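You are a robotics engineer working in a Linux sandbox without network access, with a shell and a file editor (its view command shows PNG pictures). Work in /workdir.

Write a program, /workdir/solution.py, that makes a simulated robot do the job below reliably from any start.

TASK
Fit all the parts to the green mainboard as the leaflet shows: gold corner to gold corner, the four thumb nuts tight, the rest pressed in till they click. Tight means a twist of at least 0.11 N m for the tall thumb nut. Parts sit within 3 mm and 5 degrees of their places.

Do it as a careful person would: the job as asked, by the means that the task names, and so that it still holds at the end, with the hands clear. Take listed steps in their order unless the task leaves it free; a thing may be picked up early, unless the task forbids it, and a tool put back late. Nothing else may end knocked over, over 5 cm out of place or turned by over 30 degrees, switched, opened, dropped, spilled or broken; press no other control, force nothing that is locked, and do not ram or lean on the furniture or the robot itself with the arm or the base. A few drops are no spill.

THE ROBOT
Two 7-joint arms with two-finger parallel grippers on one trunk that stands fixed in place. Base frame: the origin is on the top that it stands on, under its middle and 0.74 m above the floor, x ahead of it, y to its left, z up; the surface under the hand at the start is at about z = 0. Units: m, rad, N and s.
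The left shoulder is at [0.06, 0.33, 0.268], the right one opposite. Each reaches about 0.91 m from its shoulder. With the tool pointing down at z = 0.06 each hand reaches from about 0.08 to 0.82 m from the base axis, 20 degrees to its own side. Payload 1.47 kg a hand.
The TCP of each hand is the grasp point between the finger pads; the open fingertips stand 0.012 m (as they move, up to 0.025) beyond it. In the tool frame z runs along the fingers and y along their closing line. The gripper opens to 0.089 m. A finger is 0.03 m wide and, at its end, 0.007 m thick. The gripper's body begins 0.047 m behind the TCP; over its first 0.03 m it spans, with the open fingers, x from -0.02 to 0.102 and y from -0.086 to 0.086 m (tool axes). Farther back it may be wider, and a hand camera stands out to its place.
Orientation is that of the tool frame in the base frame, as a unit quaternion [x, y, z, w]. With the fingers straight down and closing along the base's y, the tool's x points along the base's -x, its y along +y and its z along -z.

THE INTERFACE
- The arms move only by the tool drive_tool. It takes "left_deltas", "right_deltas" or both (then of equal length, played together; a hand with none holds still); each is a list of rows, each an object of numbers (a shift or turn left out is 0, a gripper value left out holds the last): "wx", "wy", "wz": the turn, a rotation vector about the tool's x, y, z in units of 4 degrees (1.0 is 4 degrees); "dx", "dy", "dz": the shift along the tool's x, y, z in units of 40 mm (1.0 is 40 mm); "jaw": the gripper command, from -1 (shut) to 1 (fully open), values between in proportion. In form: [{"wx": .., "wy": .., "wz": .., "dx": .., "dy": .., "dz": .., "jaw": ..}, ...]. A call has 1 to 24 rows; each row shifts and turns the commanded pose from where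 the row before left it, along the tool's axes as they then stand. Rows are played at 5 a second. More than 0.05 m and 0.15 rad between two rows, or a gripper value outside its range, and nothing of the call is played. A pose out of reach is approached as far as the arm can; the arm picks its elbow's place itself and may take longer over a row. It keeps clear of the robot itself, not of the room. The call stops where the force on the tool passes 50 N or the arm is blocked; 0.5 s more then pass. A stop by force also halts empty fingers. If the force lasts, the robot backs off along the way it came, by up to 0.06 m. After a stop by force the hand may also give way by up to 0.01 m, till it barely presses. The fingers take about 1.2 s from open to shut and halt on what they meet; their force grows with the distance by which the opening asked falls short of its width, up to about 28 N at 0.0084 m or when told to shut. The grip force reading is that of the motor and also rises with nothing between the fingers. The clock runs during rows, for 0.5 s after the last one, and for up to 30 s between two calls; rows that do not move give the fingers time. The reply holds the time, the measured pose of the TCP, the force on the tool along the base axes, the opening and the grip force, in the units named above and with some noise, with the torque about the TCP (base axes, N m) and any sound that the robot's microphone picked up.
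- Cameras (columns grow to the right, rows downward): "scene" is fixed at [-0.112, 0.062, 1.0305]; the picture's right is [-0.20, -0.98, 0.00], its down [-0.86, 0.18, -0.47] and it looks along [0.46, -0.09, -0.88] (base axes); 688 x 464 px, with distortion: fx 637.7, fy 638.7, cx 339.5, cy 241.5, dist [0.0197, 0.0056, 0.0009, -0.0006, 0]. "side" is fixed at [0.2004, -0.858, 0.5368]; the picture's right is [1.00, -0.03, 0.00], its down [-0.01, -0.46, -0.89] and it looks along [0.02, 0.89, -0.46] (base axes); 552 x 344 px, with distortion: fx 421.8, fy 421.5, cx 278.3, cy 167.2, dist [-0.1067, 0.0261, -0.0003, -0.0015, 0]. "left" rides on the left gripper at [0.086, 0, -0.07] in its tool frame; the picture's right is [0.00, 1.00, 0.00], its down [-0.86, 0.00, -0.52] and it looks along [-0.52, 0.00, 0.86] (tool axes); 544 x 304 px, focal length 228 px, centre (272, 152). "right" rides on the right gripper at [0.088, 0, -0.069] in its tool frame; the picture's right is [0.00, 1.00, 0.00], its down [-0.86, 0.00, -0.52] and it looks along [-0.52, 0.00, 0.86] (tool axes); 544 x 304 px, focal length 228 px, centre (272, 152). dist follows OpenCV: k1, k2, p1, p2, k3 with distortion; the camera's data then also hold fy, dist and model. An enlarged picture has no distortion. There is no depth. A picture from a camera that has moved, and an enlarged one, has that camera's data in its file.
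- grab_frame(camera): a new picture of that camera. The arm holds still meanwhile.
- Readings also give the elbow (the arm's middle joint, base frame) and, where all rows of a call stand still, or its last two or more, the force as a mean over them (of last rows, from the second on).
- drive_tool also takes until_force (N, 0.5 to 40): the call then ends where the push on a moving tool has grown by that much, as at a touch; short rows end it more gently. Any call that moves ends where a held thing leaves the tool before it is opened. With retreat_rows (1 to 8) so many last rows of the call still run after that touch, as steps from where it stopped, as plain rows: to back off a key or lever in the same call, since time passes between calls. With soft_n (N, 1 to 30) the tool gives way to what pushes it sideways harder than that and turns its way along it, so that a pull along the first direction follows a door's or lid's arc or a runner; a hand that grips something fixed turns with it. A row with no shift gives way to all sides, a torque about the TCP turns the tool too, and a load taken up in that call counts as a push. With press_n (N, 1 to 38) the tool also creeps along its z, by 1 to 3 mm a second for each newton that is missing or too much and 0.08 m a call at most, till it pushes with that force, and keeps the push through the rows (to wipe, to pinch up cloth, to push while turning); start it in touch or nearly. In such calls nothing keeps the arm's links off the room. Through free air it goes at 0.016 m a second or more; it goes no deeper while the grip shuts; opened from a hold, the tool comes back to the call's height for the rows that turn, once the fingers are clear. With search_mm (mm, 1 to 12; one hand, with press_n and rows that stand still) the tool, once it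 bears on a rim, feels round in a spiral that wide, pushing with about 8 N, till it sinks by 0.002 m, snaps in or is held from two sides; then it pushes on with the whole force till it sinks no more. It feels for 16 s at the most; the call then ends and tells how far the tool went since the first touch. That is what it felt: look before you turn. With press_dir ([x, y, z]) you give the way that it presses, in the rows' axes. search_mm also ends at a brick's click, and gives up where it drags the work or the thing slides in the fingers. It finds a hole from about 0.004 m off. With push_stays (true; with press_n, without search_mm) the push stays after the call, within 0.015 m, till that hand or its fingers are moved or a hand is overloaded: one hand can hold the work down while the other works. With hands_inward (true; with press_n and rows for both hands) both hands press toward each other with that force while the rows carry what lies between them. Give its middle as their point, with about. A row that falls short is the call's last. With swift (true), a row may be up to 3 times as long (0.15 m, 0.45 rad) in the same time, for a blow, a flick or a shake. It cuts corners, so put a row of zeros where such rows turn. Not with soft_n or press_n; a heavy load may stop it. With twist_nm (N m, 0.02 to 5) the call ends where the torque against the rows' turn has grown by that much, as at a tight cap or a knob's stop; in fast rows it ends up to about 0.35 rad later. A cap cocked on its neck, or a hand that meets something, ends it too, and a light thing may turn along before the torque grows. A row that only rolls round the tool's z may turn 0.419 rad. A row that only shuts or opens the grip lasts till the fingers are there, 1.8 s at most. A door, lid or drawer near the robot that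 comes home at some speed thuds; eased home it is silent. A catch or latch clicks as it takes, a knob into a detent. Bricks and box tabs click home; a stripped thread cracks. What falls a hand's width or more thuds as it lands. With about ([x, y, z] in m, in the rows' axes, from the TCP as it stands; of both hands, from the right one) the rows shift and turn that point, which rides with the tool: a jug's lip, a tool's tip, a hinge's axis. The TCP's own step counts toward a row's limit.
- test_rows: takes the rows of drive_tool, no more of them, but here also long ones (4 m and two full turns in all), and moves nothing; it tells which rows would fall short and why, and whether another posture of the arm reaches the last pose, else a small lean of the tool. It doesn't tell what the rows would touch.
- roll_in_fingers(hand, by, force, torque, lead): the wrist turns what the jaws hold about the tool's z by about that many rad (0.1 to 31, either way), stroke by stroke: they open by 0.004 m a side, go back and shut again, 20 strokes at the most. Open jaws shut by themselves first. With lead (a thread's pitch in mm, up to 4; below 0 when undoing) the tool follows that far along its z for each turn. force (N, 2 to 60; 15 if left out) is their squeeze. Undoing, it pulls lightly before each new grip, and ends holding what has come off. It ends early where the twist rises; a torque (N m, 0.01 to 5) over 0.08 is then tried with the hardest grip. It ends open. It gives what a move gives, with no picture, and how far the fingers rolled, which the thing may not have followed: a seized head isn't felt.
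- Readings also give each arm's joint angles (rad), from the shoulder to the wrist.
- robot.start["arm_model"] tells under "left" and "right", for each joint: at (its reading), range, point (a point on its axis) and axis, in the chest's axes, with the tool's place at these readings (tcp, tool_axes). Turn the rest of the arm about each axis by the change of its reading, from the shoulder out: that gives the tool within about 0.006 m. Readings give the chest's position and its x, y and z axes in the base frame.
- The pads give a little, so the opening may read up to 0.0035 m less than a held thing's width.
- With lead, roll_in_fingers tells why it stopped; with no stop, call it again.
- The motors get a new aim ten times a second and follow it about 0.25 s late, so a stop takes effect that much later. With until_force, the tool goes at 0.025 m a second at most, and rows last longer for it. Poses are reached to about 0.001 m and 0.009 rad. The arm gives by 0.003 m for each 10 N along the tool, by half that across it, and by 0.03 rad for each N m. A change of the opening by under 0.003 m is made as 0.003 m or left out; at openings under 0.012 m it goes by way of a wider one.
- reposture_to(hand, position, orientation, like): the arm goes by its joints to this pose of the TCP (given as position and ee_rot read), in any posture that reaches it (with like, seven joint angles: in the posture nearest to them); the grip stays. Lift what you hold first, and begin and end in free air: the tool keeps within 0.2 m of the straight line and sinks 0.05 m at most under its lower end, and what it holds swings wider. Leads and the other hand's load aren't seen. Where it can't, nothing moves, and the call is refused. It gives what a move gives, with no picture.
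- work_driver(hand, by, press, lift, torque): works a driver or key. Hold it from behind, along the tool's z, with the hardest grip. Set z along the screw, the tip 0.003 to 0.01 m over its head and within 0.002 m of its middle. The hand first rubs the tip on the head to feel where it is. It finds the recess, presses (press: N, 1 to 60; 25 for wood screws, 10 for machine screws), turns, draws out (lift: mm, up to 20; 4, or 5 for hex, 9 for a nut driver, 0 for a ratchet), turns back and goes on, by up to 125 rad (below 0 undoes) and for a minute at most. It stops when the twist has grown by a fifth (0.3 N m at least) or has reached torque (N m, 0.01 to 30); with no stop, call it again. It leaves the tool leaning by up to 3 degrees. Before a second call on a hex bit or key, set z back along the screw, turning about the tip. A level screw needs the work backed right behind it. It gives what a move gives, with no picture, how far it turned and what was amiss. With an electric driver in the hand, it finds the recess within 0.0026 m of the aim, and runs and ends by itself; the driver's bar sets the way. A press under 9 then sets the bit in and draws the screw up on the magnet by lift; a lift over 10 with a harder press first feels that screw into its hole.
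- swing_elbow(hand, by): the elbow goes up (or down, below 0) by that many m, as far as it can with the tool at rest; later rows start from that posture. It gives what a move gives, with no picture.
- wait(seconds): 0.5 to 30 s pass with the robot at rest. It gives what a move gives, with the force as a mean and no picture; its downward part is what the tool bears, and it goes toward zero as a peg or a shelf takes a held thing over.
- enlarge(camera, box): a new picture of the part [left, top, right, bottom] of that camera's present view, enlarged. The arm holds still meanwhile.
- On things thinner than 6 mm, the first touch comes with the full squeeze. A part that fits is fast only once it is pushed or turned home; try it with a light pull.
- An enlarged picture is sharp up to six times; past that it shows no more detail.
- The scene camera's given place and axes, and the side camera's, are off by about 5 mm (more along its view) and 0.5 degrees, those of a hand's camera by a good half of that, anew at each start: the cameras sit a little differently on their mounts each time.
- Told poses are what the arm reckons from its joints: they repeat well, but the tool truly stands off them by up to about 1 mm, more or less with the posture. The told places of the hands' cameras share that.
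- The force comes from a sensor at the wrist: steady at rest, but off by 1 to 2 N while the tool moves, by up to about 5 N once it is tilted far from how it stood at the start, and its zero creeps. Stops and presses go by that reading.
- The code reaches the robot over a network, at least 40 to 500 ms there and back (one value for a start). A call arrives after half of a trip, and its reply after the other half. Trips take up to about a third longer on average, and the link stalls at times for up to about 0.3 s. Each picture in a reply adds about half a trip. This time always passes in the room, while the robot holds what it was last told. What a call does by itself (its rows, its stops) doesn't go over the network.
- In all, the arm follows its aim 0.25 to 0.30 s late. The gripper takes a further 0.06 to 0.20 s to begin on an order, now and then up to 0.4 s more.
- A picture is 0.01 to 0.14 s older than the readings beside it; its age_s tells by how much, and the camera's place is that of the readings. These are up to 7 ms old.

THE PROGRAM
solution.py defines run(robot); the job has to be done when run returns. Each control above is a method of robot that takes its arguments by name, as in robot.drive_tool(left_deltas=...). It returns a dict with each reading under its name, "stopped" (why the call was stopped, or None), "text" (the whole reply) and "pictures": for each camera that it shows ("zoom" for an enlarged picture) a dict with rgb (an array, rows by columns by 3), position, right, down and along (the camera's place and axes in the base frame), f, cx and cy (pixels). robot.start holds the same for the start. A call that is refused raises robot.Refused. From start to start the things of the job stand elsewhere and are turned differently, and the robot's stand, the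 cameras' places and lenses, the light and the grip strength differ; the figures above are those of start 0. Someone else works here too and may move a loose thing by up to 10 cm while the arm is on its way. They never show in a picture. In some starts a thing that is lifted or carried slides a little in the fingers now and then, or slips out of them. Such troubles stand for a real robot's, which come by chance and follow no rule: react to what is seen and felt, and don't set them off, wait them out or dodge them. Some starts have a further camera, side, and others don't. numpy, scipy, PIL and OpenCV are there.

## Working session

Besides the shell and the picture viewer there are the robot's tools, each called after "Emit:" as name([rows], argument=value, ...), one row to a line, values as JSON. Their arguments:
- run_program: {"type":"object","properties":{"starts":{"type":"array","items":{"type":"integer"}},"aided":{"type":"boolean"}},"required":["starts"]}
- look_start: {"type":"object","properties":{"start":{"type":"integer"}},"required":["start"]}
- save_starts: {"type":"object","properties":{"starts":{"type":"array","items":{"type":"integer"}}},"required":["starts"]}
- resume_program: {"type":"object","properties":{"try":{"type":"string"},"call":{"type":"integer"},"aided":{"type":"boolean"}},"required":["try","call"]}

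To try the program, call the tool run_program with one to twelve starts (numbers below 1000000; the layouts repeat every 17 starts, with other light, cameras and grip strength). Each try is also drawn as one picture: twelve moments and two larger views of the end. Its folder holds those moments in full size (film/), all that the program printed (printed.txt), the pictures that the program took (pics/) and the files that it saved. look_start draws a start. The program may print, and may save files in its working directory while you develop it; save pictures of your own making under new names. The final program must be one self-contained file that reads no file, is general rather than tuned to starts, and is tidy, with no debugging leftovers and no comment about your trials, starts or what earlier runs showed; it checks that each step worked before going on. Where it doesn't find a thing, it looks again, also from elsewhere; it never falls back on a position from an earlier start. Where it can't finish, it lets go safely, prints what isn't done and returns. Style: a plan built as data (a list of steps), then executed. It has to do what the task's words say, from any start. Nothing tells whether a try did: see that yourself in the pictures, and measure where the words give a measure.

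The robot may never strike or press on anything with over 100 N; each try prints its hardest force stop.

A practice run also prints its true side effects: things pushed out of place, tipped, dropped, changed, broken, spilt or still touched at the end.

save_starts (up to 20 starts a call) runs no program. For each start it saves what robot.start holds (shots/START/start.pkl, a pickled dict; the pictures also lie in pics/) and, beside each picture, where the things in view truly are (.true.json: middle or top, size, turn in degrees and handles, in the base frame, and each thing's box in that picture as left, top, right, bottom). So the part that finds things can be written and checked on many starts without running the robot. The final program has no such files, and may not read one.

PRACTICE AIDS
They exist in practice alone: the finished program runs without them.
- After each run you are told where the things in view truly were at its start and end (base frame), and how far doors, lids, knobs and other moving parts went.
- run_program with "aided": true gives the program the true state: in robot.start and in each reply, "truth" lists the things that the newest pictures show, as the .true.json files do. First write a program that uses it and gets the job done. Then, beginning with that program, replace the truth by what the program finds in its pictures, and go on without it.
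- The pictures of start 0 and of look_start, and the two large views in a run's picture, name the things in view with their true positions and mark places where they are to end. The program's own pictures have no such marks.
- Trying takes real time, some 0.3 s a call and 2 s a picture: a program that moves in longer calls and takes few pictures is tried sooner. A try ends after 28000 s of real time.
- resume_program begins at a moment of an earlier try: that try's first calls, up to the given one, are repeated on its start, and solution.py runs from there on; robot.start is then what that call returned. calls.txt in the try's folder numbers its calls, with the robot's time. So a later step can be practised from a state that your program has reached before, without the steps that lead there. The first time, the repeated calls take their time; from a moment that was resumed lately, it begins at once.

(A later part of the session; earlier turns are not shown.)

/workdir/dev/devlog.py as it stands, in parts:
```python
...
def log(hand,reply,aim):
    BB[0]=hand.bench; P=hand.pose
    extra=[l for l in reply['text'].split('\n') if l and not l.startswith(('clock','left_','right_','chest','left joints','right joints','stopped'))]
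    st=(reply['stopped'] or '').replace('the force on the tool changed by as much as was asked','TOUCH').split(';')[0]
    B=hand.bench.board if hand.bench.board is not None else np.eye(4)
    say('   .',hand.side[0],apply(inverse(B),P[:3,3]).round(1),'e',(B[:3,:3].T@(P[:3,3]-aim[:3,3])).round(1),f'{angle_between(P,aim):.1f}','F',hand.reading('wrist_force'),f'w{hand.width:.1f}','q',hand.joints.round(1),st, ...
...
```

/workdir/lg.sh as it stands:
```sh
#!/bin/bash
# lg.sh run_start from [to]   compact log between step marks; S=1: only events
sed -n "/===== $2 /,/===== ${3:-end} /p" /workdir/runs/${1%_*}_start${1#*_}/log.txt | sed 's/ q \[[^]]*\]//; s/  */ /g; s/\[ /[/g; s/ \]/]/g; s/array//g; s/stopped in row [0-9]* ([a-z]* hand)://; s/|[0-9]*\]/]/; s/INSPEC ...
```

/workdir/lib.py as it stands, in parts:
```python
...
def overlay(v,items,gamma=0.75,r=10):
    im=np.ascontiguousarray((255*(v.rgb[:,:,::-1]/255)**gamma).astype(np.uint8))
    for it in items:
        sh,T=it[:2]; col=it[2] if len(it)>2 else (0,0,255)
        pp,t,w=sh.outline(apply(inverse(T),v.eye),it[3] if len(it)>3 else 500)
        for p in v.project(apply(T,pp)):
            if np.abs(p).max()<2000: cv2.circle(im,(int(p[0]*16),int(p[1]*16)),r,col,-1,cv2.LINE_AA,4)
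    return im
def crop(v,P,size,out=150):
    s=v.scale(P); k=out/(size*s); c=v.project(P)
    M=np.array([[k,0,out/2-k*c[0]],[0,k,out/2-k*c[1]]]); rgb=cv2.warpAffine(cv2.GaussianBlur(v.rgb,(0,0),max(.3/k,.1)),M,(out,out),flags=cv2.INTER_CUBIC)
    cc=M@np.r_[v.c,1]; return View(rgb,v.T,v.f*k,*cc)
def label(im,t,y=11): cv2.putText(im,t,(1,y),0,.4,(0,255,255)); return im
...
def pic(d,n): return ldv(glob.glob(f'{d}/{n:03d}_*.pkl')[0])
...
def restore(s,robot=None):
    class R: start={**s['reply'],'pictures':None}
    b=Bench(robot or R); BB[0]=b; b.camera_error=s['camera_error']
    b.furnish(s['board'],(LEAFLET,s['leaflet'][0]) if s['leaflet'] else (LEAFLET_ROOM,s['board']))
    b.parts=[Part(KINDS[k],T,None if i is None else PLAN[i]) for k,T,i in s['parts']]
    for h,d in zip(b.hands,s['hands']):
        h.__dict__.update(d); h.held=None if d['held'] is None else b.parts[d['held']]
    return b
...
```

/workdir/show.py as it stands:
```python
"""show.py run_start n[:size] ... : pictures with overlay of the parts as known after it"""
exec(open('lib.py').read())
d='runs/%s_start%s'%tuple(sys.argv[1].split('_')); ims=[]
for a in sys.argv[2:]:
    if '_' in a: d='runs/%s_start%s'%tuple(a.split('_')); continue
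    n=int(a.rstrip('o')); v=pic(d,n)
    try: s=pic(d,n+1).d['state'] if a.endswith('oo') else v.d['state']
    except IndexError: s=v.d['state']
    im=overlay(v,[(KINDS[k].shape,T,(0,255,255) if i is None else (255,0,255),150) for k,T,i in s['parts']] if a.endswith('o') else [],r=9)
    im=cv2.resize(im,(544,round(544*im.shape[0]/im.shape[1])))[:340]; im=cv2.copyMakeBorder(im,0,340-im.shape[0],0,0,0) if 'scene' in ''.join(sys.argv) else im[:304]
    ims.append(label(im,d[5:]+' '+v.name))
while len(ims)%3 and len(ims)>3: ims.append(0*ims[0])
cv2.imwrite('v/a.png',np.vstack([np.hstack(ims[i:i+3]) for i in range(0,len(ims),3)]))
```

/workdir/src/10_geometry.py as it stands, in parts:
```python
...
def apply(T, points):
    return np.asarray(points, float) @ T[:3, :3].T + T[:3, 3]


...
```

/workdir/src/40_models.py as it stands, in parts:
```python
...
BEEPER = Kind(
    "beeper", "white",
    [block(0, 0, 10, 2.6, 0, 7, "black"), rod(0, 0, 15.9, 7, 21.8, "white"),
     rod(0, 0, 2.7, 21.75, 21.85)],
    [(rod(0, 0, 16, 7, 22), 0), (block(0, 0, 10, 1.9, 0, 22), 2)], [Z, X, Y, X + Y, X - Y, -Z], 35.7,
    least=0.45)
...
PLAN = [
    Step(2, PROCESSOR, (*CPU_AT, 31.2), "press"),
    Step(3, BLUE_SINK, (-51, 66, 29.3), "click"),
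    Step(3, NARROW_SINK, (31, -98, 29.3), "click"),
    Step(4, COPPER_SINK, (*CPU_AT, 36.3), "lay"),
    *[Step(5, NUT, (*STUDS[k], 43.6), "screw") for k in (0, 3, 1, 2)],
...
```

```bash
cd /workdir && ev(){ S=1 W=150 ./lg.sh $1 $2 $3 | grep -v ' VIEW ' | head -${4:-30}; echo; }; ev 021_51 14 15 34; ev 021_52 14 15 50; ev 021_61 14 15 36; ev 021_59 14 15 22
```

```text
[1914] ===== 14 clock 1914.5 pic 215 call 783
[1919] OFF GOAL [0.15 -0 -0.15 -0 -0 0 -0]
[1922] PIN beeper -> 0.61 [179.4 129.8 18.2] r[47.5 -81.4 55.9]
[1922] PIN boot module -> 0.48 [174.1 84.1 11.2] r[-2.1 1.8 179.1]
[1922] PICK right c6.4 ['Site', 'Sharing'] tilt 17/105 16.0 [28.0, 26.0] [-6.4 0 -2]
[1937] CONFIRM 0.81 [0.82 0.98 1] [0.16 -0.17 0.07]
[1945] TAKE c1.5 tilt 0 16.0 [3.2 -0 16]
[1947] MEET 2.8 [238.6 36.3 223.9] r[-21 -51.8 10.1]
[1952] INSP 0.85 0.84 [1.96 0.5 0.21] [0.69 -0.5 0.07] [237.3 38.1 225] r[-21.1 -52.2 11.1] 220
[1955] INSP 0.81 0.81 [-0.49 -0.02 0.94] [0.73 1.81 0.44] [236.8 37.8 224.2] r[-21.8 -50.3 11.4] 222
[1976] INSP 0.50 0.55 [0.91 0.55 0.59] [-1.88 1.59 -118.1] [-100.5 95 49.8] r[1.2 -1.7 -61.9] 224
[1976] SETBACK the part has turned in the fingers 224
[1983] OFF GOAL [-0.21 -0 0.21 0 -0.03 0 0.03]
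[1986] INSP 0.54 0.63 [2.24 -1.24 0.17] [-0.2 -4.99 -93.07] [-99.4 92.9 50.5] r[-3.3 5.3 93] 226
[1986] SETBACK the part has turned in the fingers 226
[1994] INSP 0.72 0.72 [-0.18 1 -0.66] [-1.74 0.63 3.25] [-100.5 92.2 51.2] r[-1.5 0.3 -3.4] 228
[1997] INSP 0.72 0.72 [0.03 -0.22 -0.16] [-0.62 -0.49 3.43] [-99.5 93.8 39.8] r[-0.4 0.5 -3.3] 230
[2002]  l [-102.4 93.3 77.9] F [-0.7 -0.7 -0.2] w16.1  TOUCH 
[2003]  l [-102.4 93.1 77.8] F [-1.4 -0.6 0.4] w16.1  TOUCH 
[2003] DOWN [0.54 8.67 0.09] [-99.7 93.5 38.5] r[-0 0 0.1] 5.900000000000002
[2006]  l [-102.6 93.3 73.7] F [-0.4 -0.7 1.5] w16.1  TOUCH 
[2010]  l [-102.1 93.2 69.3] F [1.9 -4.1 0.3] w16.1  TOUCH heard: snap
[2010] PUSHED True [0.75 0.2 0.67]
[2013] CHECK beeper 0.78 [-99.5 93.9 30.5] r[-0.1 -0.3 0] [0.25 0.67 0.32] True 232
[2013] ===== 15 clock 2013.1 pic 232 call 839

[3211] ===== 14 clock 3211.3 pic 574 call 1560
[3216] OFF GOAL [0.17 0 -0.17 0 -0.01 -0 0]
[3219] PIN beeper -> 0.66 [299.6 107.1 18.4] r[-59.9 -70 -51.6]
[3219] PICK right c10.1 ['Site'] tilt 22/90 22.0 [29.0] [2 12 11]
[3236] CONFIRM 0.72 [0.75 0.93 1] [-0.57 0.43 -0.11]
[3245] TAKE c2.8 tilt 15 16.0 [-12.8 0 4]
[3247] MEET 2.9 [224.4 33.9 222.2] r[-38.7 -22.3 2.7]
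[3253] INSP 0.60 0.62 [1.33 -0.79 1.6] [3.3 12.55 3.87] [224.9 32.2 224] r[-45.8 -19.1 14.1] 579
[3253] SETBACK the part has turned in the fingers 579
[3253] TAKE c2.1 tilt 15 16.0 [-11.2 0 7]
[3258] MEET 3.0 [227.5 -62.7 222.3] r[-32.8 -32.8 40.1]
[3262] INSP 0.57 0.62 [-2 0.63 1.71] [1.15 0.17 0.19] [226.5 -60.4 222.1] r[-33.5 -33.7 40] 581
[3265] INSP 0.62 0.62 [0.15 0.26 0.44] [-0.33 3.95 -1.17] [226.7 -60.3 222.4] r[-33.3 -33.1 44.3] 583
[3276] OFF GOAL [-0.24 0.13 0.03 -0.01 0.11 0.07 -0.2]
[3289] INSP 0.73 0.74 [-0.46 -1.07 -0.26] [1.92 -1.23 9.33] [-100.6 93.1 50.5] r[4.2 1.3 -8.4] 585
[3294] INSP 0.83 0.83 [1.88 -0.51 -0.52] [-2.11 -0.7 2.31] [-98.8 94.2 41.2] r[-1.2 0.2 -2.8] 587
[3297]  l [-120.9 92.3 63.1] F [-1.2 1.5 1] w16.1  TOUCH 
[3297] DOWN [0.68 8.08 0.16] [-100.3 94.2 37.9] r[-0.1 0.1 -0] 5.900000000000002
[3300]  l [-120.7 92.2 59.7] F [-1.5 -0.2 2.4] w16.1  TOUCH 
[3302]  l [-120.4 92.2 59.3] F [1.7 -2.6 0.1] w16.1  TOUCH 
[3302] PUSHED False [0.29 4.58 0.71]
[3302] INSP 0.81 0.81 [-0.5 -2.01 -1.93] [-3.39 -4.76 7.03] [-101.3 93.7 34.9] r[-1.9 3.4 -8.1] 589
[3306] INSP 0.81 0.82 [0.42 1.99 -0.14] [3.02 -0.32 -6.86] [-99.6 93.9 39.6] r[0.2 0.5 7.4] 591
[3308]  l [-121.5 91 61.1] F [0.2 0.5 0.2] w16.1  TOUCH 
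[3311]  l [-121.5 91 60.9] F [-2.1 2 3] w16.1  TOUCH 
[3315]  l [-120.7 91.1 61] F [0.3 0.8 0] w16.1  TOUCH 
[3315] DOWN [0.12 8.43 1.91] [-99.8 94.1 38.2] r[0.2 0.2 1.9] 5.900000000000002
[3316]  l [-119.4 90.6 60.6] F [-0.2 -0.3 0.1] w16.1  TOUCH 
[3319]  l [-120.9 91.3 56.4] F [-1.2 1.8 2.9] w16.1  TOUCH 
[3319] PUSHED False [0.46 3.78 2.02]
[3319] INSP 0.80 0.80 [-0.59 -0.17 -0.99] [-2.45 -1.11 0.24] [-101 93.8 34.1] r[-2.2 0.9 0.8] 593
[3322] INSP 0.83 0.82 [-0.22 -0.2 0.31] [-0.63 -0.32 0.52] [-99.3 93 39] r[-0.6 0.1 -1.2] 595
[3327]  l [-121 90.7 59.8] F [-0.1 0.2 -0.3] w16.1  TOUCH 
[3329]  l [-121 90.8 59.9] F [0 0.2 0] w16.1  TOUCH 
[3331]  l [-121.2 90.8 59.8] F [0.1 -0.3 0] w16.1  TOUCH 
[3331] DOWN [1.21 7.79 0.73] [-100.9 94 37.6] r[-0 -0.1 -0.7] 5.900000000000002
[3333]  l [-121.3 90.7 57.3] F [-1.4 0.8 2.9] w16.1  TOUCH 
[3336]  l [-121.4 90.8 57.3] F [-1.6 0.5 3.7] w16.1  TOUCH 
[3338]  l [-121.3 91 57.1] F [-1.9 0.7 4.6] w16.1  TOUCH 
[3338] PUSHED False [1.12 5.21 1.31]
[3338] INSP 0.78 0.77 [0.2 -0.08 -0.74] [-0.68 -0.44 0.31] [-101 93.8 35.7] r[-1.1 -0.2 -1.6] 597
[3342] INSP 0.82 0.81 [0.12 -0.03 0.08] [-0.01 0.19 -0.33] [-100 93 38.7] r[-0.1 -0.3 -0.3] 599
[3344]  l [-121.4 90.1 59.5] F [-0.1 0.3 0.6] w16.1  TOUCH 
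[3345]  l [-121.2 90.2 59.6] F [0.1 -0.5 -0.3] w16.1  TOUCH 
[3350]  l [-120.9 90.2 59.1] F [-1.4 0.1 0.7] w16.1  TOUCH 
[3350] DOWN [0.85 7.91 0.48] [-100.5 93.9 37.7] r[0 -0.2 -0.4] 5.900000000000002
[3352]  l [-121 90.6 57.4] F [-1.8 0.1 2.7] w16.1  TOUCH 
[3354]  l [-121.1 90.7 57.3] F [-2.2 0.3 3.6] w16.1  TOUCH 
[3356]  l [-121 90.7 57.3] F [-2.7 0.5 4.3] w16.1  TOUCH 
[3356] PUSHED False [0.8 6.23 0.96]

[1797] ===== 14 clock 1796.6 pic 178 call 621
[1808] PIN beeper -> 0.70 [303.1 83.5 12.3] r[0.1 -0.7 -135.8]
[1808] PICK right c0.6 ['Site', 'Site'] tilt 1/0 16.0 [28.0, 25.0] [-0 0 8.5]
[1816] CONFIRM 0.93 [0.94 0.99 0.95] [-0.14 -0.29 0.01]
[1831] INSP 0.35 0.37 [-0.07 0.44 -0.46] [-0.29 4.86 8.6] [-100.8 94.7 51.2] r[0.5 4.9 -8.6] 183
[1836] INSP 0.36 0.35 [1.17 -0.35 -1.15] [3.03 -1.03 32.03] [-100.2 93.3 40.9] r[-0.3 -1.4 -31.9] 185
[1836] SETBACK the part has turned in the fingers 185
[1846] INSP 0.60 0.60 [-1.1 -1.18 1.37] [1.12 -1.11 -4.6] [-101.6 94.4 49.8] r[-2.7 0.6 -175.4] 187
[1851] INSP 0.57 0.58 [0.33 0.38 -0.32] [-0.9 -1.08 -3.08] [-99.8 93.5 40.2] r[-0.5 -1.9 -177.1] 189
[1855]  r [-99 94.2 70] F [1.4 1 2.3] w16.0  TOUCH 
[1855] DOWN [0.6 6.74 0.39] [-99.8 94.6 36.5] r[-0.3 0.3 -179.7] 5.900000000000002
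[1858]  r [-99 94.2 70.1] F [1.4 0.7 2.8] w16.0  TOUCH 
[1861]  r [-99.1 94.1 70.1] F [1.1 0.7 2.9] w16.0  TOUCH 
[1861] PUSHED False [0.68 6.85 0.58]
[1861] INSP 0.57 0.56 [0.08 0.07 -0.39] [-1.01 1.32 -4.42] [-99.6 94.6 37] r[1.9 0.5 -175.3] 191
[1865] INSP 0.60 0.60 [-0.04 0.28 0.01] [0.28 0.6 1.46] [-99.8 94.2 39.3] r[-0.5 -0.7 178.6] 193
[1875]  r [-98.5 94 69.9] F [3.1 0.3 2.5] w16.0  TOUCH 
[1875] DOWN [0.36 7.03 0.76] [-99.4 94.1 36.8] r[-0.8 -0.5 179.6] 5.900000000000002
[1878]  r [-98.1 93.8 70.1] F [3.6 0.5 2.9] w16.0  TOUCH 
[1881]  r [-98.1 94 70.8] F [3.5 -0.2 4.2] w16.0  TOUCH 
[1881] PUSHED False [0.37 7.94 0.38]
[1881] INSP 0.60 0.60 [-0.01 -0.09 0.05] [-1.24 -0.5 0.33] [-99.4 93.8 37.7] r[-0.1 1.6 179.7] 195
[1885] INSP 0.57 0.58 [0 -0.17 -0.07] [1.59 0.68 -1.02] [-99.7 94.4 38.7] r[-0.1 2.3 -179.4] 197
[1895]  r [-98.3 94.4 70.5] F [3.2 0.5 3] w16.0  TOUCH 
[1895] DOWN [0.59 7.66 0.34] [-99.5 94.5 37.5] r[0.3 0.4 -179.9] 5.900000000000002
[1898]  r [-98.3 94.3 70.5] F [3.5 0.9 3.2] w16.0  TOUCH 
[1901]  r [-98.4 94.1 70.3] F [3.1 0.5 3.7] w16.0  TOUCH 
[1908] PUSHED False [1.55 -6.81 1.23]
[1908] INSP 0.23 0.48 [-17.43 0.23 -0.09] [2.53 -7.28 12.2] [-117.8 84.5 24.4] r[12.1 2 167.3] 199
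[1914] CHECK beeper 0.81 [-99.7 94.1 37.9] r[-0.1 8.8 -176] [0.08 8.08 6.83] False 201
[1914] SETBACK the beeper does not sit in its place 201
[1928] PIN beeper -> 0.82 [-100.2 94.1 37.6] r[1.4 7.4 -141.3]
[1928] PICK left c1.1 ['Site', 'Site'] tilt 6/0 16.0 [28.0, 25.0] [-0 0 8.5]
[1933] CONFIRM 0.83 [0.85 0.96 1] [0.28 -0.02 0.1]
[1946] INSP 0.46 0.45 [-0.96 -0.69 -1.42] [-4.02 4.62 4.03] [-99.4 93.3 52.3] r[-7.1 6.4 176] 206
[1951] INSP 0.41 0.41 [0.85 -0.16 -0.49] [1.78 -0.42 2.88] [-98.8 95.1 39.9] r[1.3 -2.4 177] 208

[2056] ===== 14 clock 2056.3 pic 205 call 736
[2068] PIN beeper -> 0.76 [302.6 83.4 12.2] r[-0.1 -0.6 -121.4]
[2068] PICK right c0.6 ['Site', 'Site'] tilt 1/0 16.0 [28.0, 25.0] [-0 0 10]
[2075] CONFIRM 0.93 [0.93 0.99 0.95] [-0.06 0.41 -0.03]
[2093] INSP 0.37 0.46 [0.59 -0.98 -1.5] [-2.46 0.4 -17.73] [-101 93.6 52.8] r[2.4 0.2 17.6] 210
[2093] SETBACK the part has turned in the fingers 210
[2101] INSP 0.58 0.56 [-0.13 -0.02 0.31] [0.57 2.04 -3.53] [-99.8 94.1 50.7] r[0.1 2.2 3.5] 212
[2106] INSP 0.67 0.67 [-0.25 0.08 0.07] [-0.77 -2.49 0.29] [-98.6 93.7 39.8] r[-0.4 -2.7 -0] 214
[2118]  r [-98.8 96.5 70.1] F [1.6 0 0.3] w16.0  TOUCH 
[2118] DOWN [0.96 6.39 0.16] [-99.7 95 36.2] r[0.1 0.1 0] 5.900000000000002
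[2124]  r [-99 96.3 64.1] F [2.7 1.7 -1.4] w16.0  TOUCH heard: snap
[2124] PUSHED True [0.98 0.38 0.49]
[2128] CHECK beeper 0.85 [-99.8 94.3 30.4] r[0.2 1.7 0.1] [0.36 0.63 1.67] True 216
[2128] ===== 15 clock 2127.7 pic 216 call 773
```

```bash
cd /workdir && python show.py 021_61 182o 183o 184o 185o 187oo 189oo 021_59 209o 210o 212oo 021_51 223o 224o 226o
```

```text
(no output)
```

View /workdir/v/a.png

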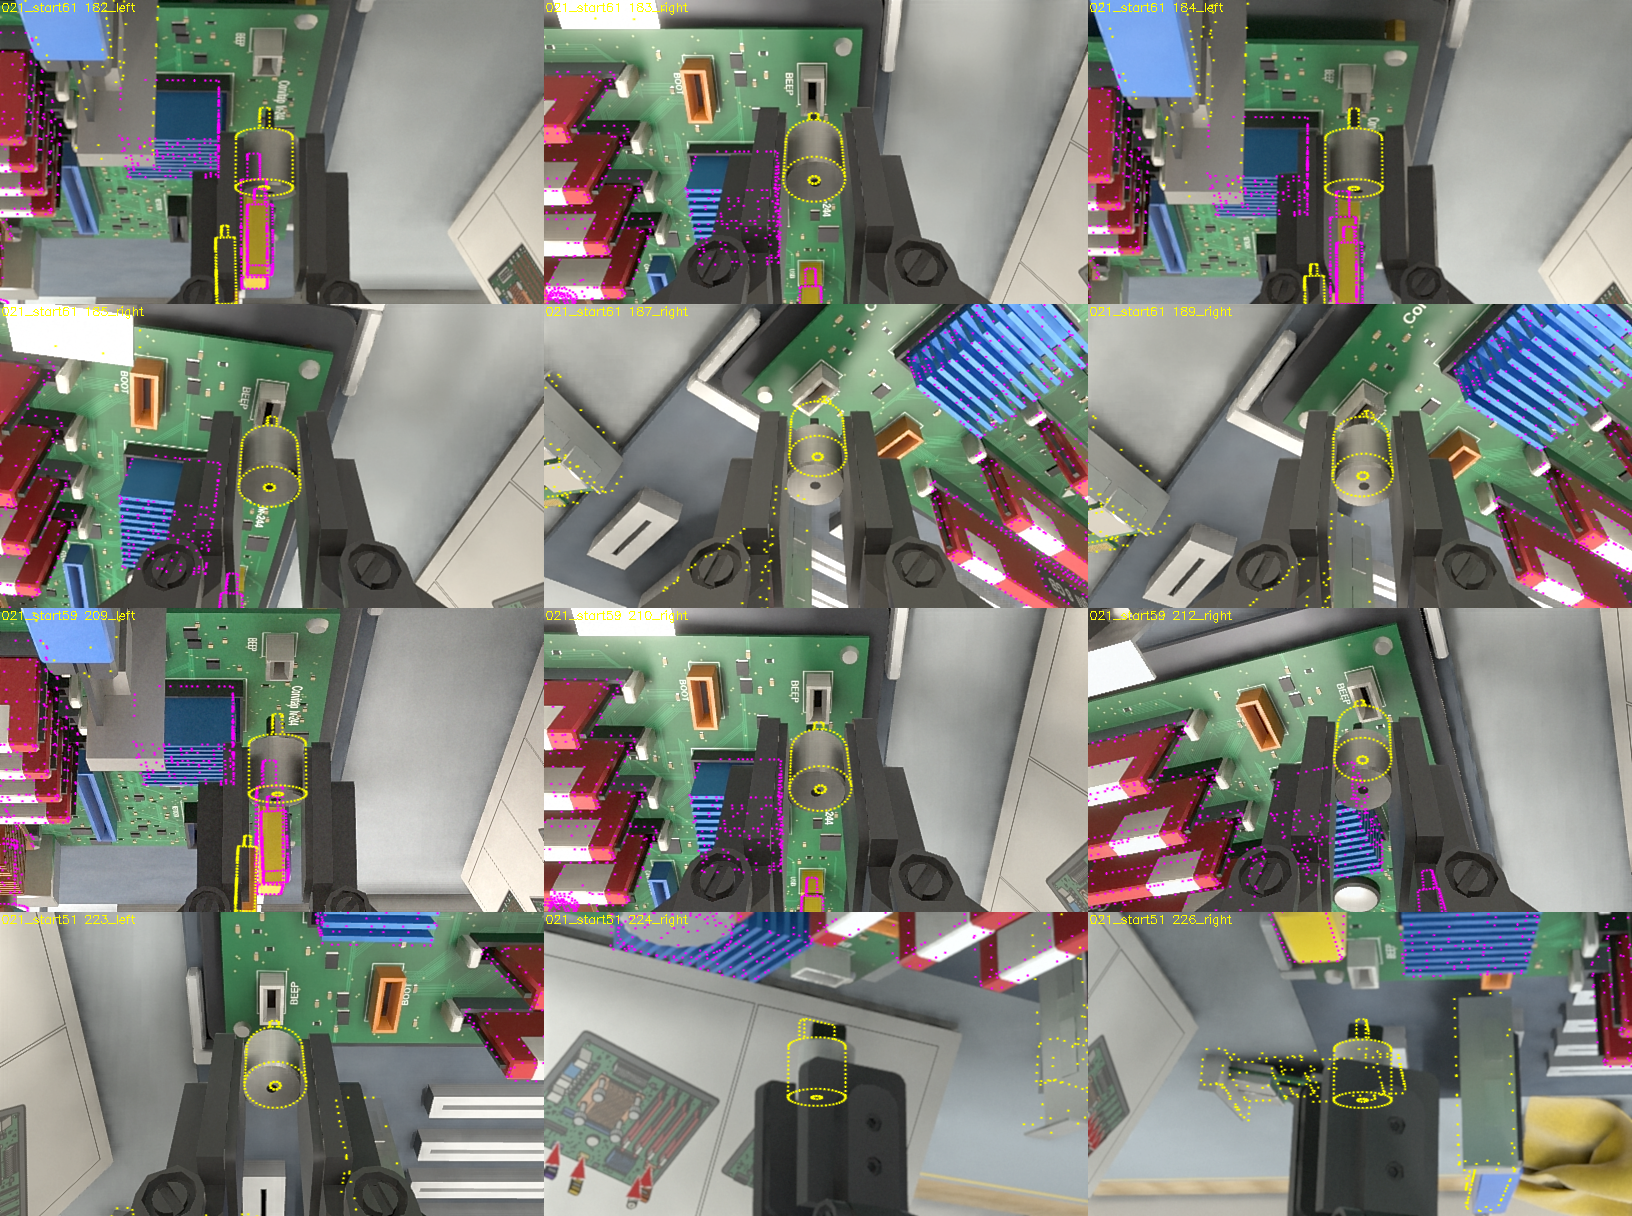

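```bash
cd /workdir && cat > t_beep.py <<'EOF'
exec(open('t_events.py').read())
def held_pairs(kind,runs):
    out=[]
    for run in runs:
      for d in sorted(glob.glob(f'runs/{run}_start*')):
        L=open(d+'/log.txt').read().splitlines(); on=False
        for l in L:
            if '=====' in l: s=l.split('===== ')[1].split()[0]; on=s.isdigit() and PLAN[int(s)].kind is kind
            if on and 'INSPECT' in l and l.split()[-1].isdigit(): out.append((d,int(l.split()[-1]),l))
            if on and 'heard: snap' in l: out.append((d,0,'SNAP'))
    return out
def pair(d,n):
    vs=[pic(d,n-1),pic(d,n)]; b=restore(vs[1].d['state']); h=next(h for h in b.hands if h.held); return b,h,vs
if __name__=='__main__':
    P=[p for p in held_pairs(BEEPER,['021']) if p[1]]; print(len(P)); ims=[]
    for d,n,l in P[int(sys.argv[1]):int(sys.argv[2])]:
        b,h,vs=pair(d,n); T=h.held.pose
        for v in vs:
            c=crop(v,apply(T,(0,0,7)),30,130); c.rgb=np.ascontiguousarray((255*(c.rgb/255)**.7).astype(np.uint8)); ims.append(label(overlay(c,[]),f'{d[-2:]} {v.name[:5]}'))
    while len(ims)%12: ims.append(0*ims[0])
    cv2.imwrite('v/a.png',np.vstack([np.hstack(ims[i:i+12]) for i in range(0,len(ims),12)]))
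EOF
python t_beep.py 0 60
```

```text
63
```

View /workdir/v/a.png

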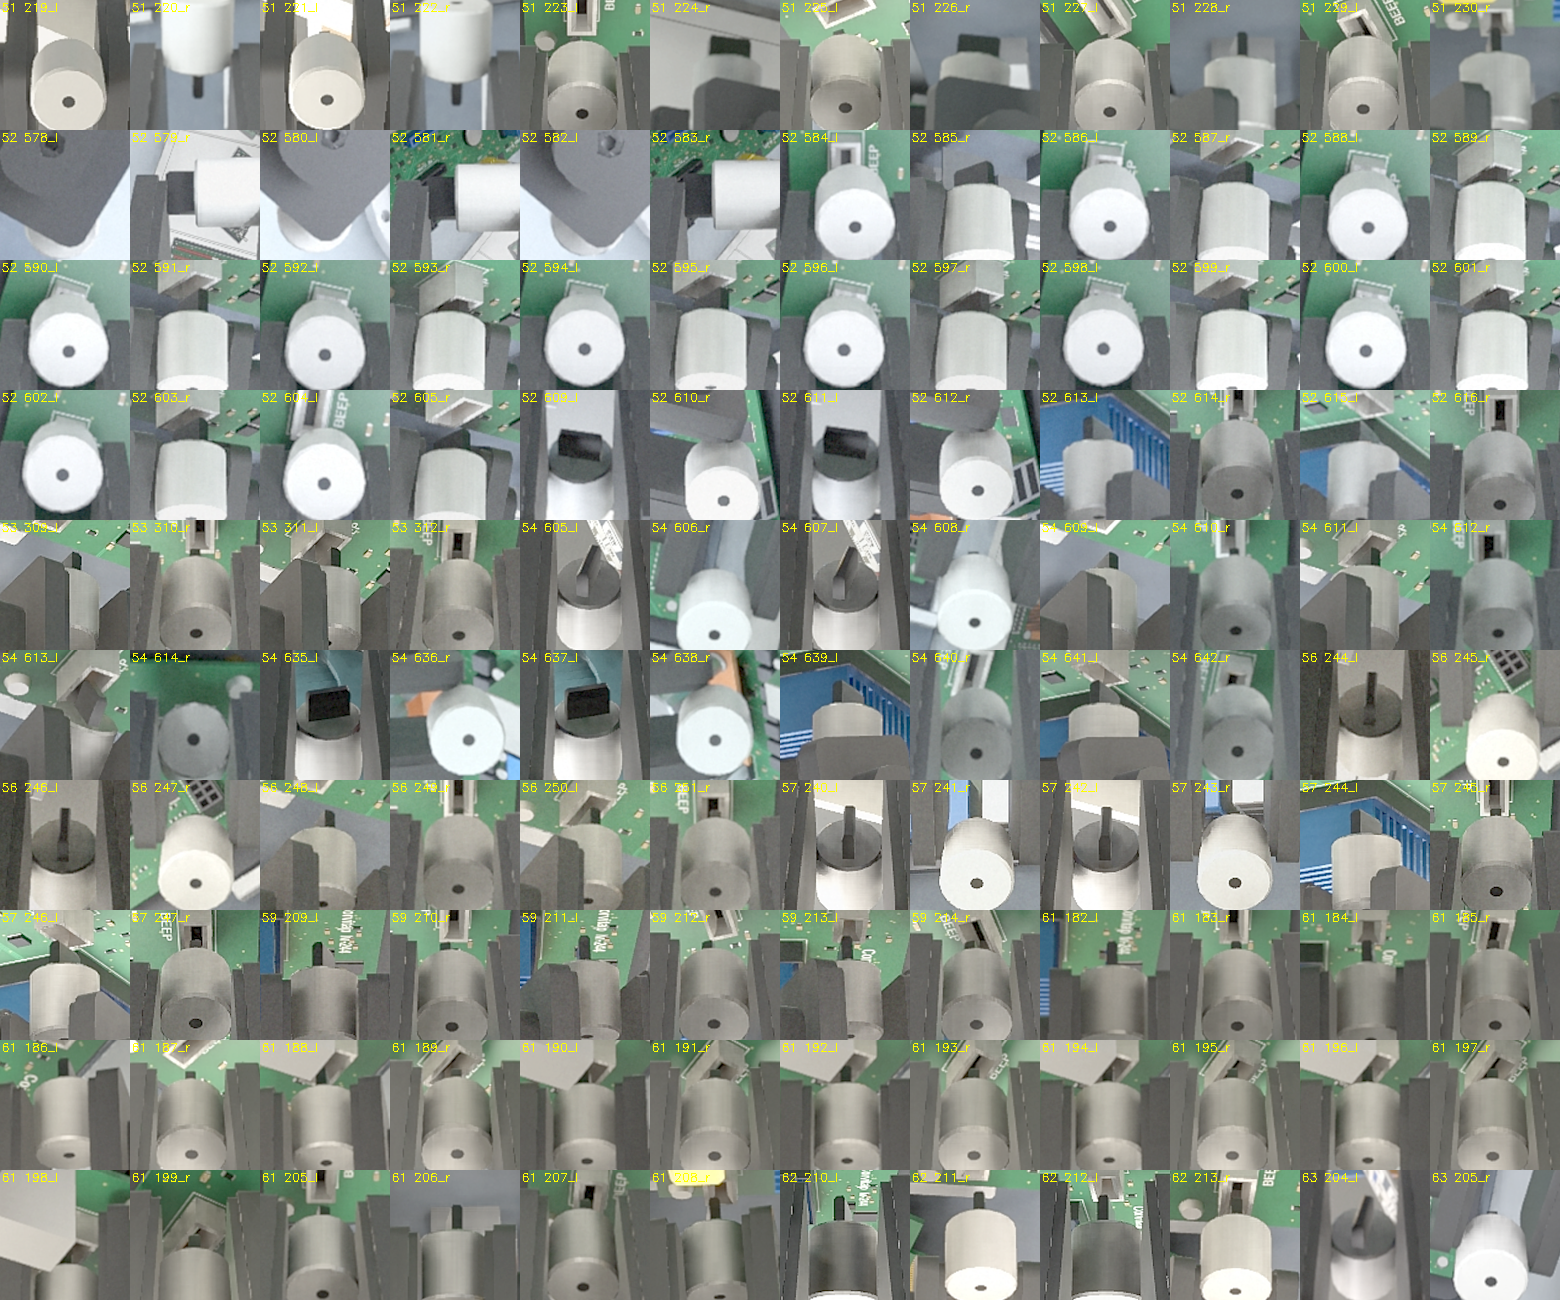

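```bash
cd /workdir && ev(){ S=1 W=140 ./lg.sh $1 $2 $3 | grep -v ' VIEW ' | grep -B${5:-4} -A${6:-2} -m${7:-1} "$4"; echo; }; ev 021_51 7 8 turned; ev 021_61 6 7 turned; ev 021_52 0 1 turned 6 8; ev 021_56 1 2 turned 8 12; ev 021_51 4 5 'not go in' 30 8; ev 021_51 12 13 shifted 6 3; ev 021_61 12 13 shifted 6 3; ev 021_63 1 2 'not sit' 14 12
```

```text
[1252] MEET 3.7 [-190.6 43.1 142.6] r[19.7 -66.6 -13.4]
[1260] INSP 0.62 0.62 [0.52 -0.68 -0.11] [0.49 -0.56 -0.29] [-190.6 44.2 142.4] r[20 -65.8 -13.7] 136
[1263] INSP 0.62 0.62 [0.09 0.01 -0.27] [-0.11 0.11 -0.01] [-190.2 44.2 142.3] r[20 -65.9 -13.6] 138
[1282] INSP 0.52 0.59 [-0.15 -2.33 -0.57] [-1.07 0.83 -11.57] [64.1 -67.9 88.5] r[1.5 -1 -138.3] 140
[1282] SETBACK the part has turned in the fingers 140
[1286] OFF GOAL [-0.69 -0 0.69 0 -0 -0 0.01]
[1289] INSP 0.58 0.62 [-0.25 0.08 -2.14] [0.01 0.54 -0.79] [64.2 -69.6 90.4] r[0.8 0.2 -149] 142

[911] PIN thumb nut -> 0.53 [295.6 -181.6 6.3] r[-70.3 -58.7 -84.4]
[911] PICK right c4.2 ['Site', 'Site'] tilt 36/45 20.0 [32.0, 29.0] [2 -0 26.6]
[918] CONFIRM 0.66 [0.66 0.99 1] [-0.14 -0.33 -0.01]
[935] INSP 0.31 0.57 [0.76 0.81 3.18] [6.69 -25.79 5.41] [2.4 -24.4 91.6] r[-25.6 16.2 109] 95
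[935] SETBACK the part has turned in the fingers 95
[947] INSP 0.57 0.57 [0.24 -0.39 -0.14] [-0.81 0.27 1.49] [-3.4 -10.1 88.1] r[-0.4 -1.6 118.9] 97
[952] INSP 0.46 0.47 [-0.19 0.47 0.88] [-0.61 1.22 -0.79] [-2.4 -10.1 56.2] r[1.3 -0.9 120.9] 99

[95] PIN processor -> 0.55 [-289.9 -80.8 21.4] r[0.4 2.4 -0.4]
[95] PIN memory stick -> 0.64 [-247.1 -48.6 11.8] r[0.1 0.5 0.1]
[95] PICK left c3.6 ['Site', 'Site'] tilt 15/15 38.0 [45.0, 47.0] [0 -7.6 4.5]
[103] CONFIRM 0.67 [0.69 0.94 1] [-0.16 0.01 0.03]
[118] OFF GOAL [-0.4 0.1 0.1 -0.02 0.39 0.08 -0.29]
[125] INSP 0.42 0.46 [2.03 -0.94 -4.77] [2.69 -11.17 2.69] [29.8 -39.2 53.5] r[-11.2 2.1 -3.2] 25
[125] SETBACK the part has turned in the fingers 25
[125] LAY 2.5 [36 -164.5 30.2] r[119.2 119.4 -16]
[141]  l [36 -164.6 28] F [-0.1 -0.1 0.2] w37.4  TOUCH 
[145] SETBACK the processor has been put down, to be taken anew 25
[154] PIN processor -> 0.70 [34.4 -162.5 -0.3] r[0.4 -0.2 0.2]
[154] PICK left c5.6 ['Site', 'Site'] tilt 15/15 38.0 [50.0, 47.0] [0 -7.6 5.5]
[158] CONFIRM 0.72 [0.75 0.93 1] [-0.09 -0.46 -0.15]
[176] INSP 0.58 0.60 [0.76 -0.4 -1.79] [0.75 -1.82 -0.12] [30.8 -39 51.3] r[-1.9 0.6 -0.3] 30
[180] INSP 0.62 0.61 [-0.63 -0.23 1.49] [-0.17 1.6 -0.51] [30.9 -40.6 38] r[1.4 -0.3 0.8] 32

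[213] PICK right c4.6 ['Site', 'Sharing'] tilt 20/180 40.0 [52.0, 50.0] [0 0 13.3]
[222] CONFIRM 0.25 [0.28 0.8 0.99] [0.04 0.17 -0.12]
[232] TAKE c0.7 tilt 0 30.0 [-0 0 7.6]
[233] MEET 5.1 [-151.8 89.2 150] r[-46.7 -81 46.8]
[244] INSP 0.29 0.29 [-2.02 2.35 0.72] [-0.78 5.51 -0.25] [-152.1 86.2 151.2] r[-50.6 -84.7 43.7] 40
[249] INSP 0.23 0.29 [0.56 -1.75 1.21] [-1.01 -3.22 -0.03] [-153.1 88.2 151.3] r[-47.7 -84 46.3] 42
[281] INSP 0.29 0.33 [0.1 -1.31 -1.96] [0.77 2.94 0.75] [-50.2 67 50.4] r[-4.5 -0.8 179.4] 44
[286] INSP 0.32 0.59 [-11.25 2.64 -2.36] [-1.18 34.46 -1.55] [-55.7 63.4 43] r[52.6 -1.2 -170] 46
[286] SETBACK the part has turned in the fingers 46
[290] TAKE c4.9 tilt 30 30.0 [20 0 11.4]
[299] MEET 2.1 [168.1 90.2 220.5] r[3.7 3.7 0.6]
[310] INSP 0.39 0.44 [4.79 1.49 -4.36] [4.02 -0.06 4.65] [162.1 90.7 221.6] r[3 3.7 -5.7] 48
[310] SETBACK the blue heat sink has shifted in the fingers 48
[315] LAY 4.0 [238.7 -1.8 43.8] r[-54.6 138.2 21.5]
[327]  l [239 -1.5 46.6] F [0.4 -0.1 0.2] w30.0  TOUCH 
[331] SETBACK the blue heat sink has been put down, to be taken anew 48
[345] PIN blue heat sink -> 0.62 [248.4 7 34.8] r[-157.5 -65.6 -18.4]
[345] PIN copper heat sink -> 0.68 [197.4 -54.4 12.3] r[0.1 0.1 -179.8]
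[345] PIN narrow heat sink -> 0.72 [269.9 20.8 16.4] r[26.7 109 115.6]
[345] PICK left c5.0 ['Site', 'Sharing'] tilt 3/165 30.0 [42.0, 40.0] [4 0 5.7]
[360] CONFIRM 0.90 [0.9 0.99 1] [-0.13 0.36 -0.1]

[424] ===== 4 clock 424.0 pic 76 call 262
[431] PIN thumb nut -> 0.53 [191.7 -74.1 20.1] r[-120.8 -9.1 -120.5]
[431] PIN thumb nut -> 0.54 [176.9 -116.3 20.1] r[125.4 -2.1 124.2]
[431] PICK right c4.6 ['Site', 'Site'] tilt 45/45 20.0 [32.0, 29.0] [4 -0 25.2]
[441] CONFIRM 0.59 [0.61 0.95 1] [0.37 0.63 -0.04]
[458] INSP 0.63 0.62 [-0.67 -0.79 -0.41] [-3.63 -2.99 -2.51] [-1.1 -69.6 69.6] r[-4.4 0.1 154.2] 81
[461] INSP 0.56 0.55 [-0.05 0.43 -0.02] [-0.1 0.35 -1.04] [-3.2 -68.6 56.7] r[0.6 0.9 150.7] 83
[465]  r [-20.3 -56.8 97.2] F [-0.1 -0.1 0.6] w19.2  TOUCH 
[465] DOWN [0.45 10.76 0.26] [-3.2 -68.6 54.4] r[-0.2 0.2 150] 9.75
[466] INSP 0.61 0.61 [0.18 0.45 -0.2] [0.27 -1.11 -1.82] [-3.3 -68.9 57.7] r[-0.8 2.6 151.1] 85
[474]  r [-20.2 -57.7 97.8] F [-0.2 -0.2 0.6] w19.2  TOUCH 
[474] DOWN [0.65 11.02 0.12] [-3.4 -68.5 54.6] r[0.2 -0.1 150.2] 9.75
[477] INSP 0.57 0.57 [-0.82 -0.34 0.67] [0.21 1.51 0.55] [-3.3 -68.9 56.5] r[2.2 -1.1 149.6] 87
[480]  r [-20.7 -56.7 97] F [-0.3 -0.1 0.6] w19.2  TOUCH 
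[480] DOWN [0.32 10.62 0.2] [-2.9 -68.7 54.2] r[0.2 0.2 150.1] 9.75
[482] INSP 0.57 0.57 [1.19 0.21 -0.99] [-0.22 -2.38 -0.35] [-3.1 -68.3 57.7] r[-2.7 1.3 150.4] 89
[490]  r [-20 -58.4 98] F [-0.2 -0.3 0.7] w19.2  TOUCH 
[490] DOWN [0.78 11.17 0.3] [-3.8 -69.2 54.8] r[-0.1 0.4 150.1] 9.75
[493] INSP 0.58 0.58 [-1.61 -0.21 1.43] [-0.06 3.83 -0.3] [-3.5 -69.6 56.7] r[4.8 -1.3 150.3] 91
[502]  r [-21.1 -56.5 96.4] F [-0.2 -0.2 0.7] w19.2  TOUCH 
[502] DOWN [0.46 10.41 0.17] [-2.5 -68.9 54] r[0.1 -0.2 150.2] 9.75
[504] SETBACK the thumb nut does not go in 91
[512] INSP 0.59 0.60 [1.1 -0.56 -1.35] [-0.47 -1.6 2.08] [-3.5 -68.4 68.7] r[-2.7 -1.7 148.9] 93
[515] INSP 0.52 0.57 [0.07 0.59 0.21] [0.13 0.02 -2.07] [-2.9 -68.9 56.7] r[0.4 1.8 151.4] 95
[523]  r [-20.1 -56.8 97.4] F [-0.2 0.2 0.5] w19.2  TOUCH 
[523] DOWN [0.87 11.08 0.23] [-3.4 -68.2 54.7] r[0.3 -0 150.1] 9.75
[527] INSP 0.59 0.59 [-0.16 -0.01 -0.62] [0.08 1.85 -0.32] [-4.5 -68.6 58.8] r[2.8 -0.6 150.3] 97
[535]  r [-20.2 -57.5 89.2] F [1.7 0.1 -0.5] w19.2  TOUCH 
[535] DOWN [0.35 3.98 0.29] [-3.2 -69.2 47.6] r[-0 0.4 150.1] 9.75
[538] CHECK thumb nut 0.49 [-2.9 -69.8 47.2] r[-0.5 1.4 150.1] [0.83 3.59 1.09] False 99

[1742] PIN licence key -> 0.63 [261.8 84.2 11.2] r[2 0.8 -178.7]
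[1742] PICK right c9.6 ['Site'] tilt 16/75 18.7 [30.7] [0 -1 19]
[1755] CONFIRM 0.67 [0.76 0.77 1] [0.18 0.51 0]
[1763] TAKE c7.4 tilt 15 18.7 [0 -16 4.6]
[1764] MEET 2.1 [-202.3 40.1 136.6] r[23.5 -23.6 -87.9]
[1770] INSP 0.61 0.63 [0.75 -1.12 -0.04] [6.51 -1.06 2.49] [-201.9 41.9 136.2] r[23.9 -22.4 -95.2] 193
[1770] SETBACK the security module has shifted in the fingers 193
[1770] LAY 2.2 [235.6 -48.1 48.4] r[52.9 126.4 -21.7]
[1779] OFF GOAL [0.21 0.01 -0.21 -0 -0 0 0.01]
[1784]  r [235.4 -47.9 45.6] F [0.7 0.3 0.4] w19.5  TOUCH 

[1644] PICK left c6.7 ['Site', 'Sharing'] tilt 31/150 18.7 [30.7, 28.7] [0 11 19]
[1657] CONFIRM 0.32 [0.48 0.46 0.29] [-0.4 0.42 -0.09]
[1666] TAKE c1.6 tilt 0 9.6 [1.87 0 26.2]
[1668] MEET 4.3 [166.4 -68.8 226] r[44.3 76.4 99.6]
[1673] OFF GOAL [-0.21 0 0.21 0 -0 -0 0.01]
[1676] INSP 0.75 0.78 [0.98 0.82 -1.62] [-0.85 -4.78 1.34] [165 -68 224.7] r[42.8 71.4 103.5] 159
[1676] SETBACK the security module has shifted in the fingers 159
[1676] TAKE c2.5 tilt 30 9.6 [9.35 0 31]
[1681] MEET 3.9 [169.8 -73.1 146.6] r[16.7 90.1 100.7]
[1688] INSP 0.69 0.73 [-0.24 1.11 0.4] [-2.75 -0.49 -2.79] [170.5 -73 146.6] r[12.7 92.1 101.9] 161

[247] PRESSED False [0.03 0.16 -0.53]
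[252] CHECK blue heat sink 0.73 [-53.4 65.9 30.2] r[8.9 0.2 179.6] [2.45 0.88 5.67] False 48
[260]  r [-51 65.9 73.8] F [-0.9 -0.6 0.9] w0.0  TOUCH 
[264]  r [-51 66 73.8] F [-0.6 -0.5 1.4] w0.0  TOUCH 
[267]  r [-51.4 66 73.9] F [-0.7 -0.5 1.5] w0.0  TOUCH 
[271]  r [-50.5 66 73.8] F [-0.6 -0.7 1.9] w0.0  TOUCH 
[271] PRESSED False [0.03 0.46 -0.35]
[275] CHECK blue heat sink 0.72 [-53.6 66.2 30.2] r[8.8 0.4 179.2] [2.64 0.85 5.69] False 50
[284]  r [-51.3 66 73.9] F [-0.9 -0.3 0.5] w0.0  TOUCH 
[287]  r [-50.9 66.2 73.9] F [-0.6 -0.1 0.7] w0.0  TOUCH 
[290]  r [-50.9 65.8 73.9] F [-1.2 -0.7 1.9] w0.0  TOUCH 
[294]  r [-50.8 65.7 73.8] F [-2.1 -3.4 4.5] w0.0  TOUCH 
[294] PRESSED False [-0.27 0.16 -0.37]
[299] CHECK blue heat sink 0.74 [-54 66.3 30.1] r[8.9 0.2 178.5] [3.06 0.84 5.88] False 52
[299] SETBACK the blue heat sink does not sit in its place 52
[308] PIN blue heat sink -> 0.66 [-54.7 66.6 30.7] r[9.6 0.4 178.7]
[308] PICK right c0.9 ['Site', 'Site'] tilt 6/0 30.0 [42.0, 39.0] [-0 0 7.6]
[319] CONFIRM 0.66 [0.67 0.97 1] [-0.09 -0.39 0.15]
[334] INSP 0.60 0.64 [0.85 0.13 -3.25] [0.79 1.38 -0.01] [-51.6 66 51.7] r[2 0.8 179.8] 57
[338] INSP 0.64 0.64 [-0.34 0.11 0.09] [-1.79 0.25 -1.37] [-50.4 66.4 37.1] r[-0.5 2.8 -178.6] 59
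[347]  r [-50.5 66.2 62.6] F [-0.4 -0.8 0.6] w30.0  TOUCH 
[347] DOWN [0.56 4.01 0.25] [-50.4 66 33.3] r[0.3 0.2 179.9] 3.9999999999999964
[350]  r [-50.4 66.2 62.6] F [-0.3 -0.6 1.7] w30.0  TOUCH 
[354]  r [-50 66.4 60.9] F [-0.4 -0.4 -0.3] w30.0  TOUCH heard: snap
[354] PUSHED True [1 2.31 0.63]
[357] CHECK blue heat sink 0.85 [-51 66 29.3] r[-0.1 0 178.8] [0.04 -0.02 1.18] True 61
[357] ===== 2 clock 357.1 pic 61 call 204
```

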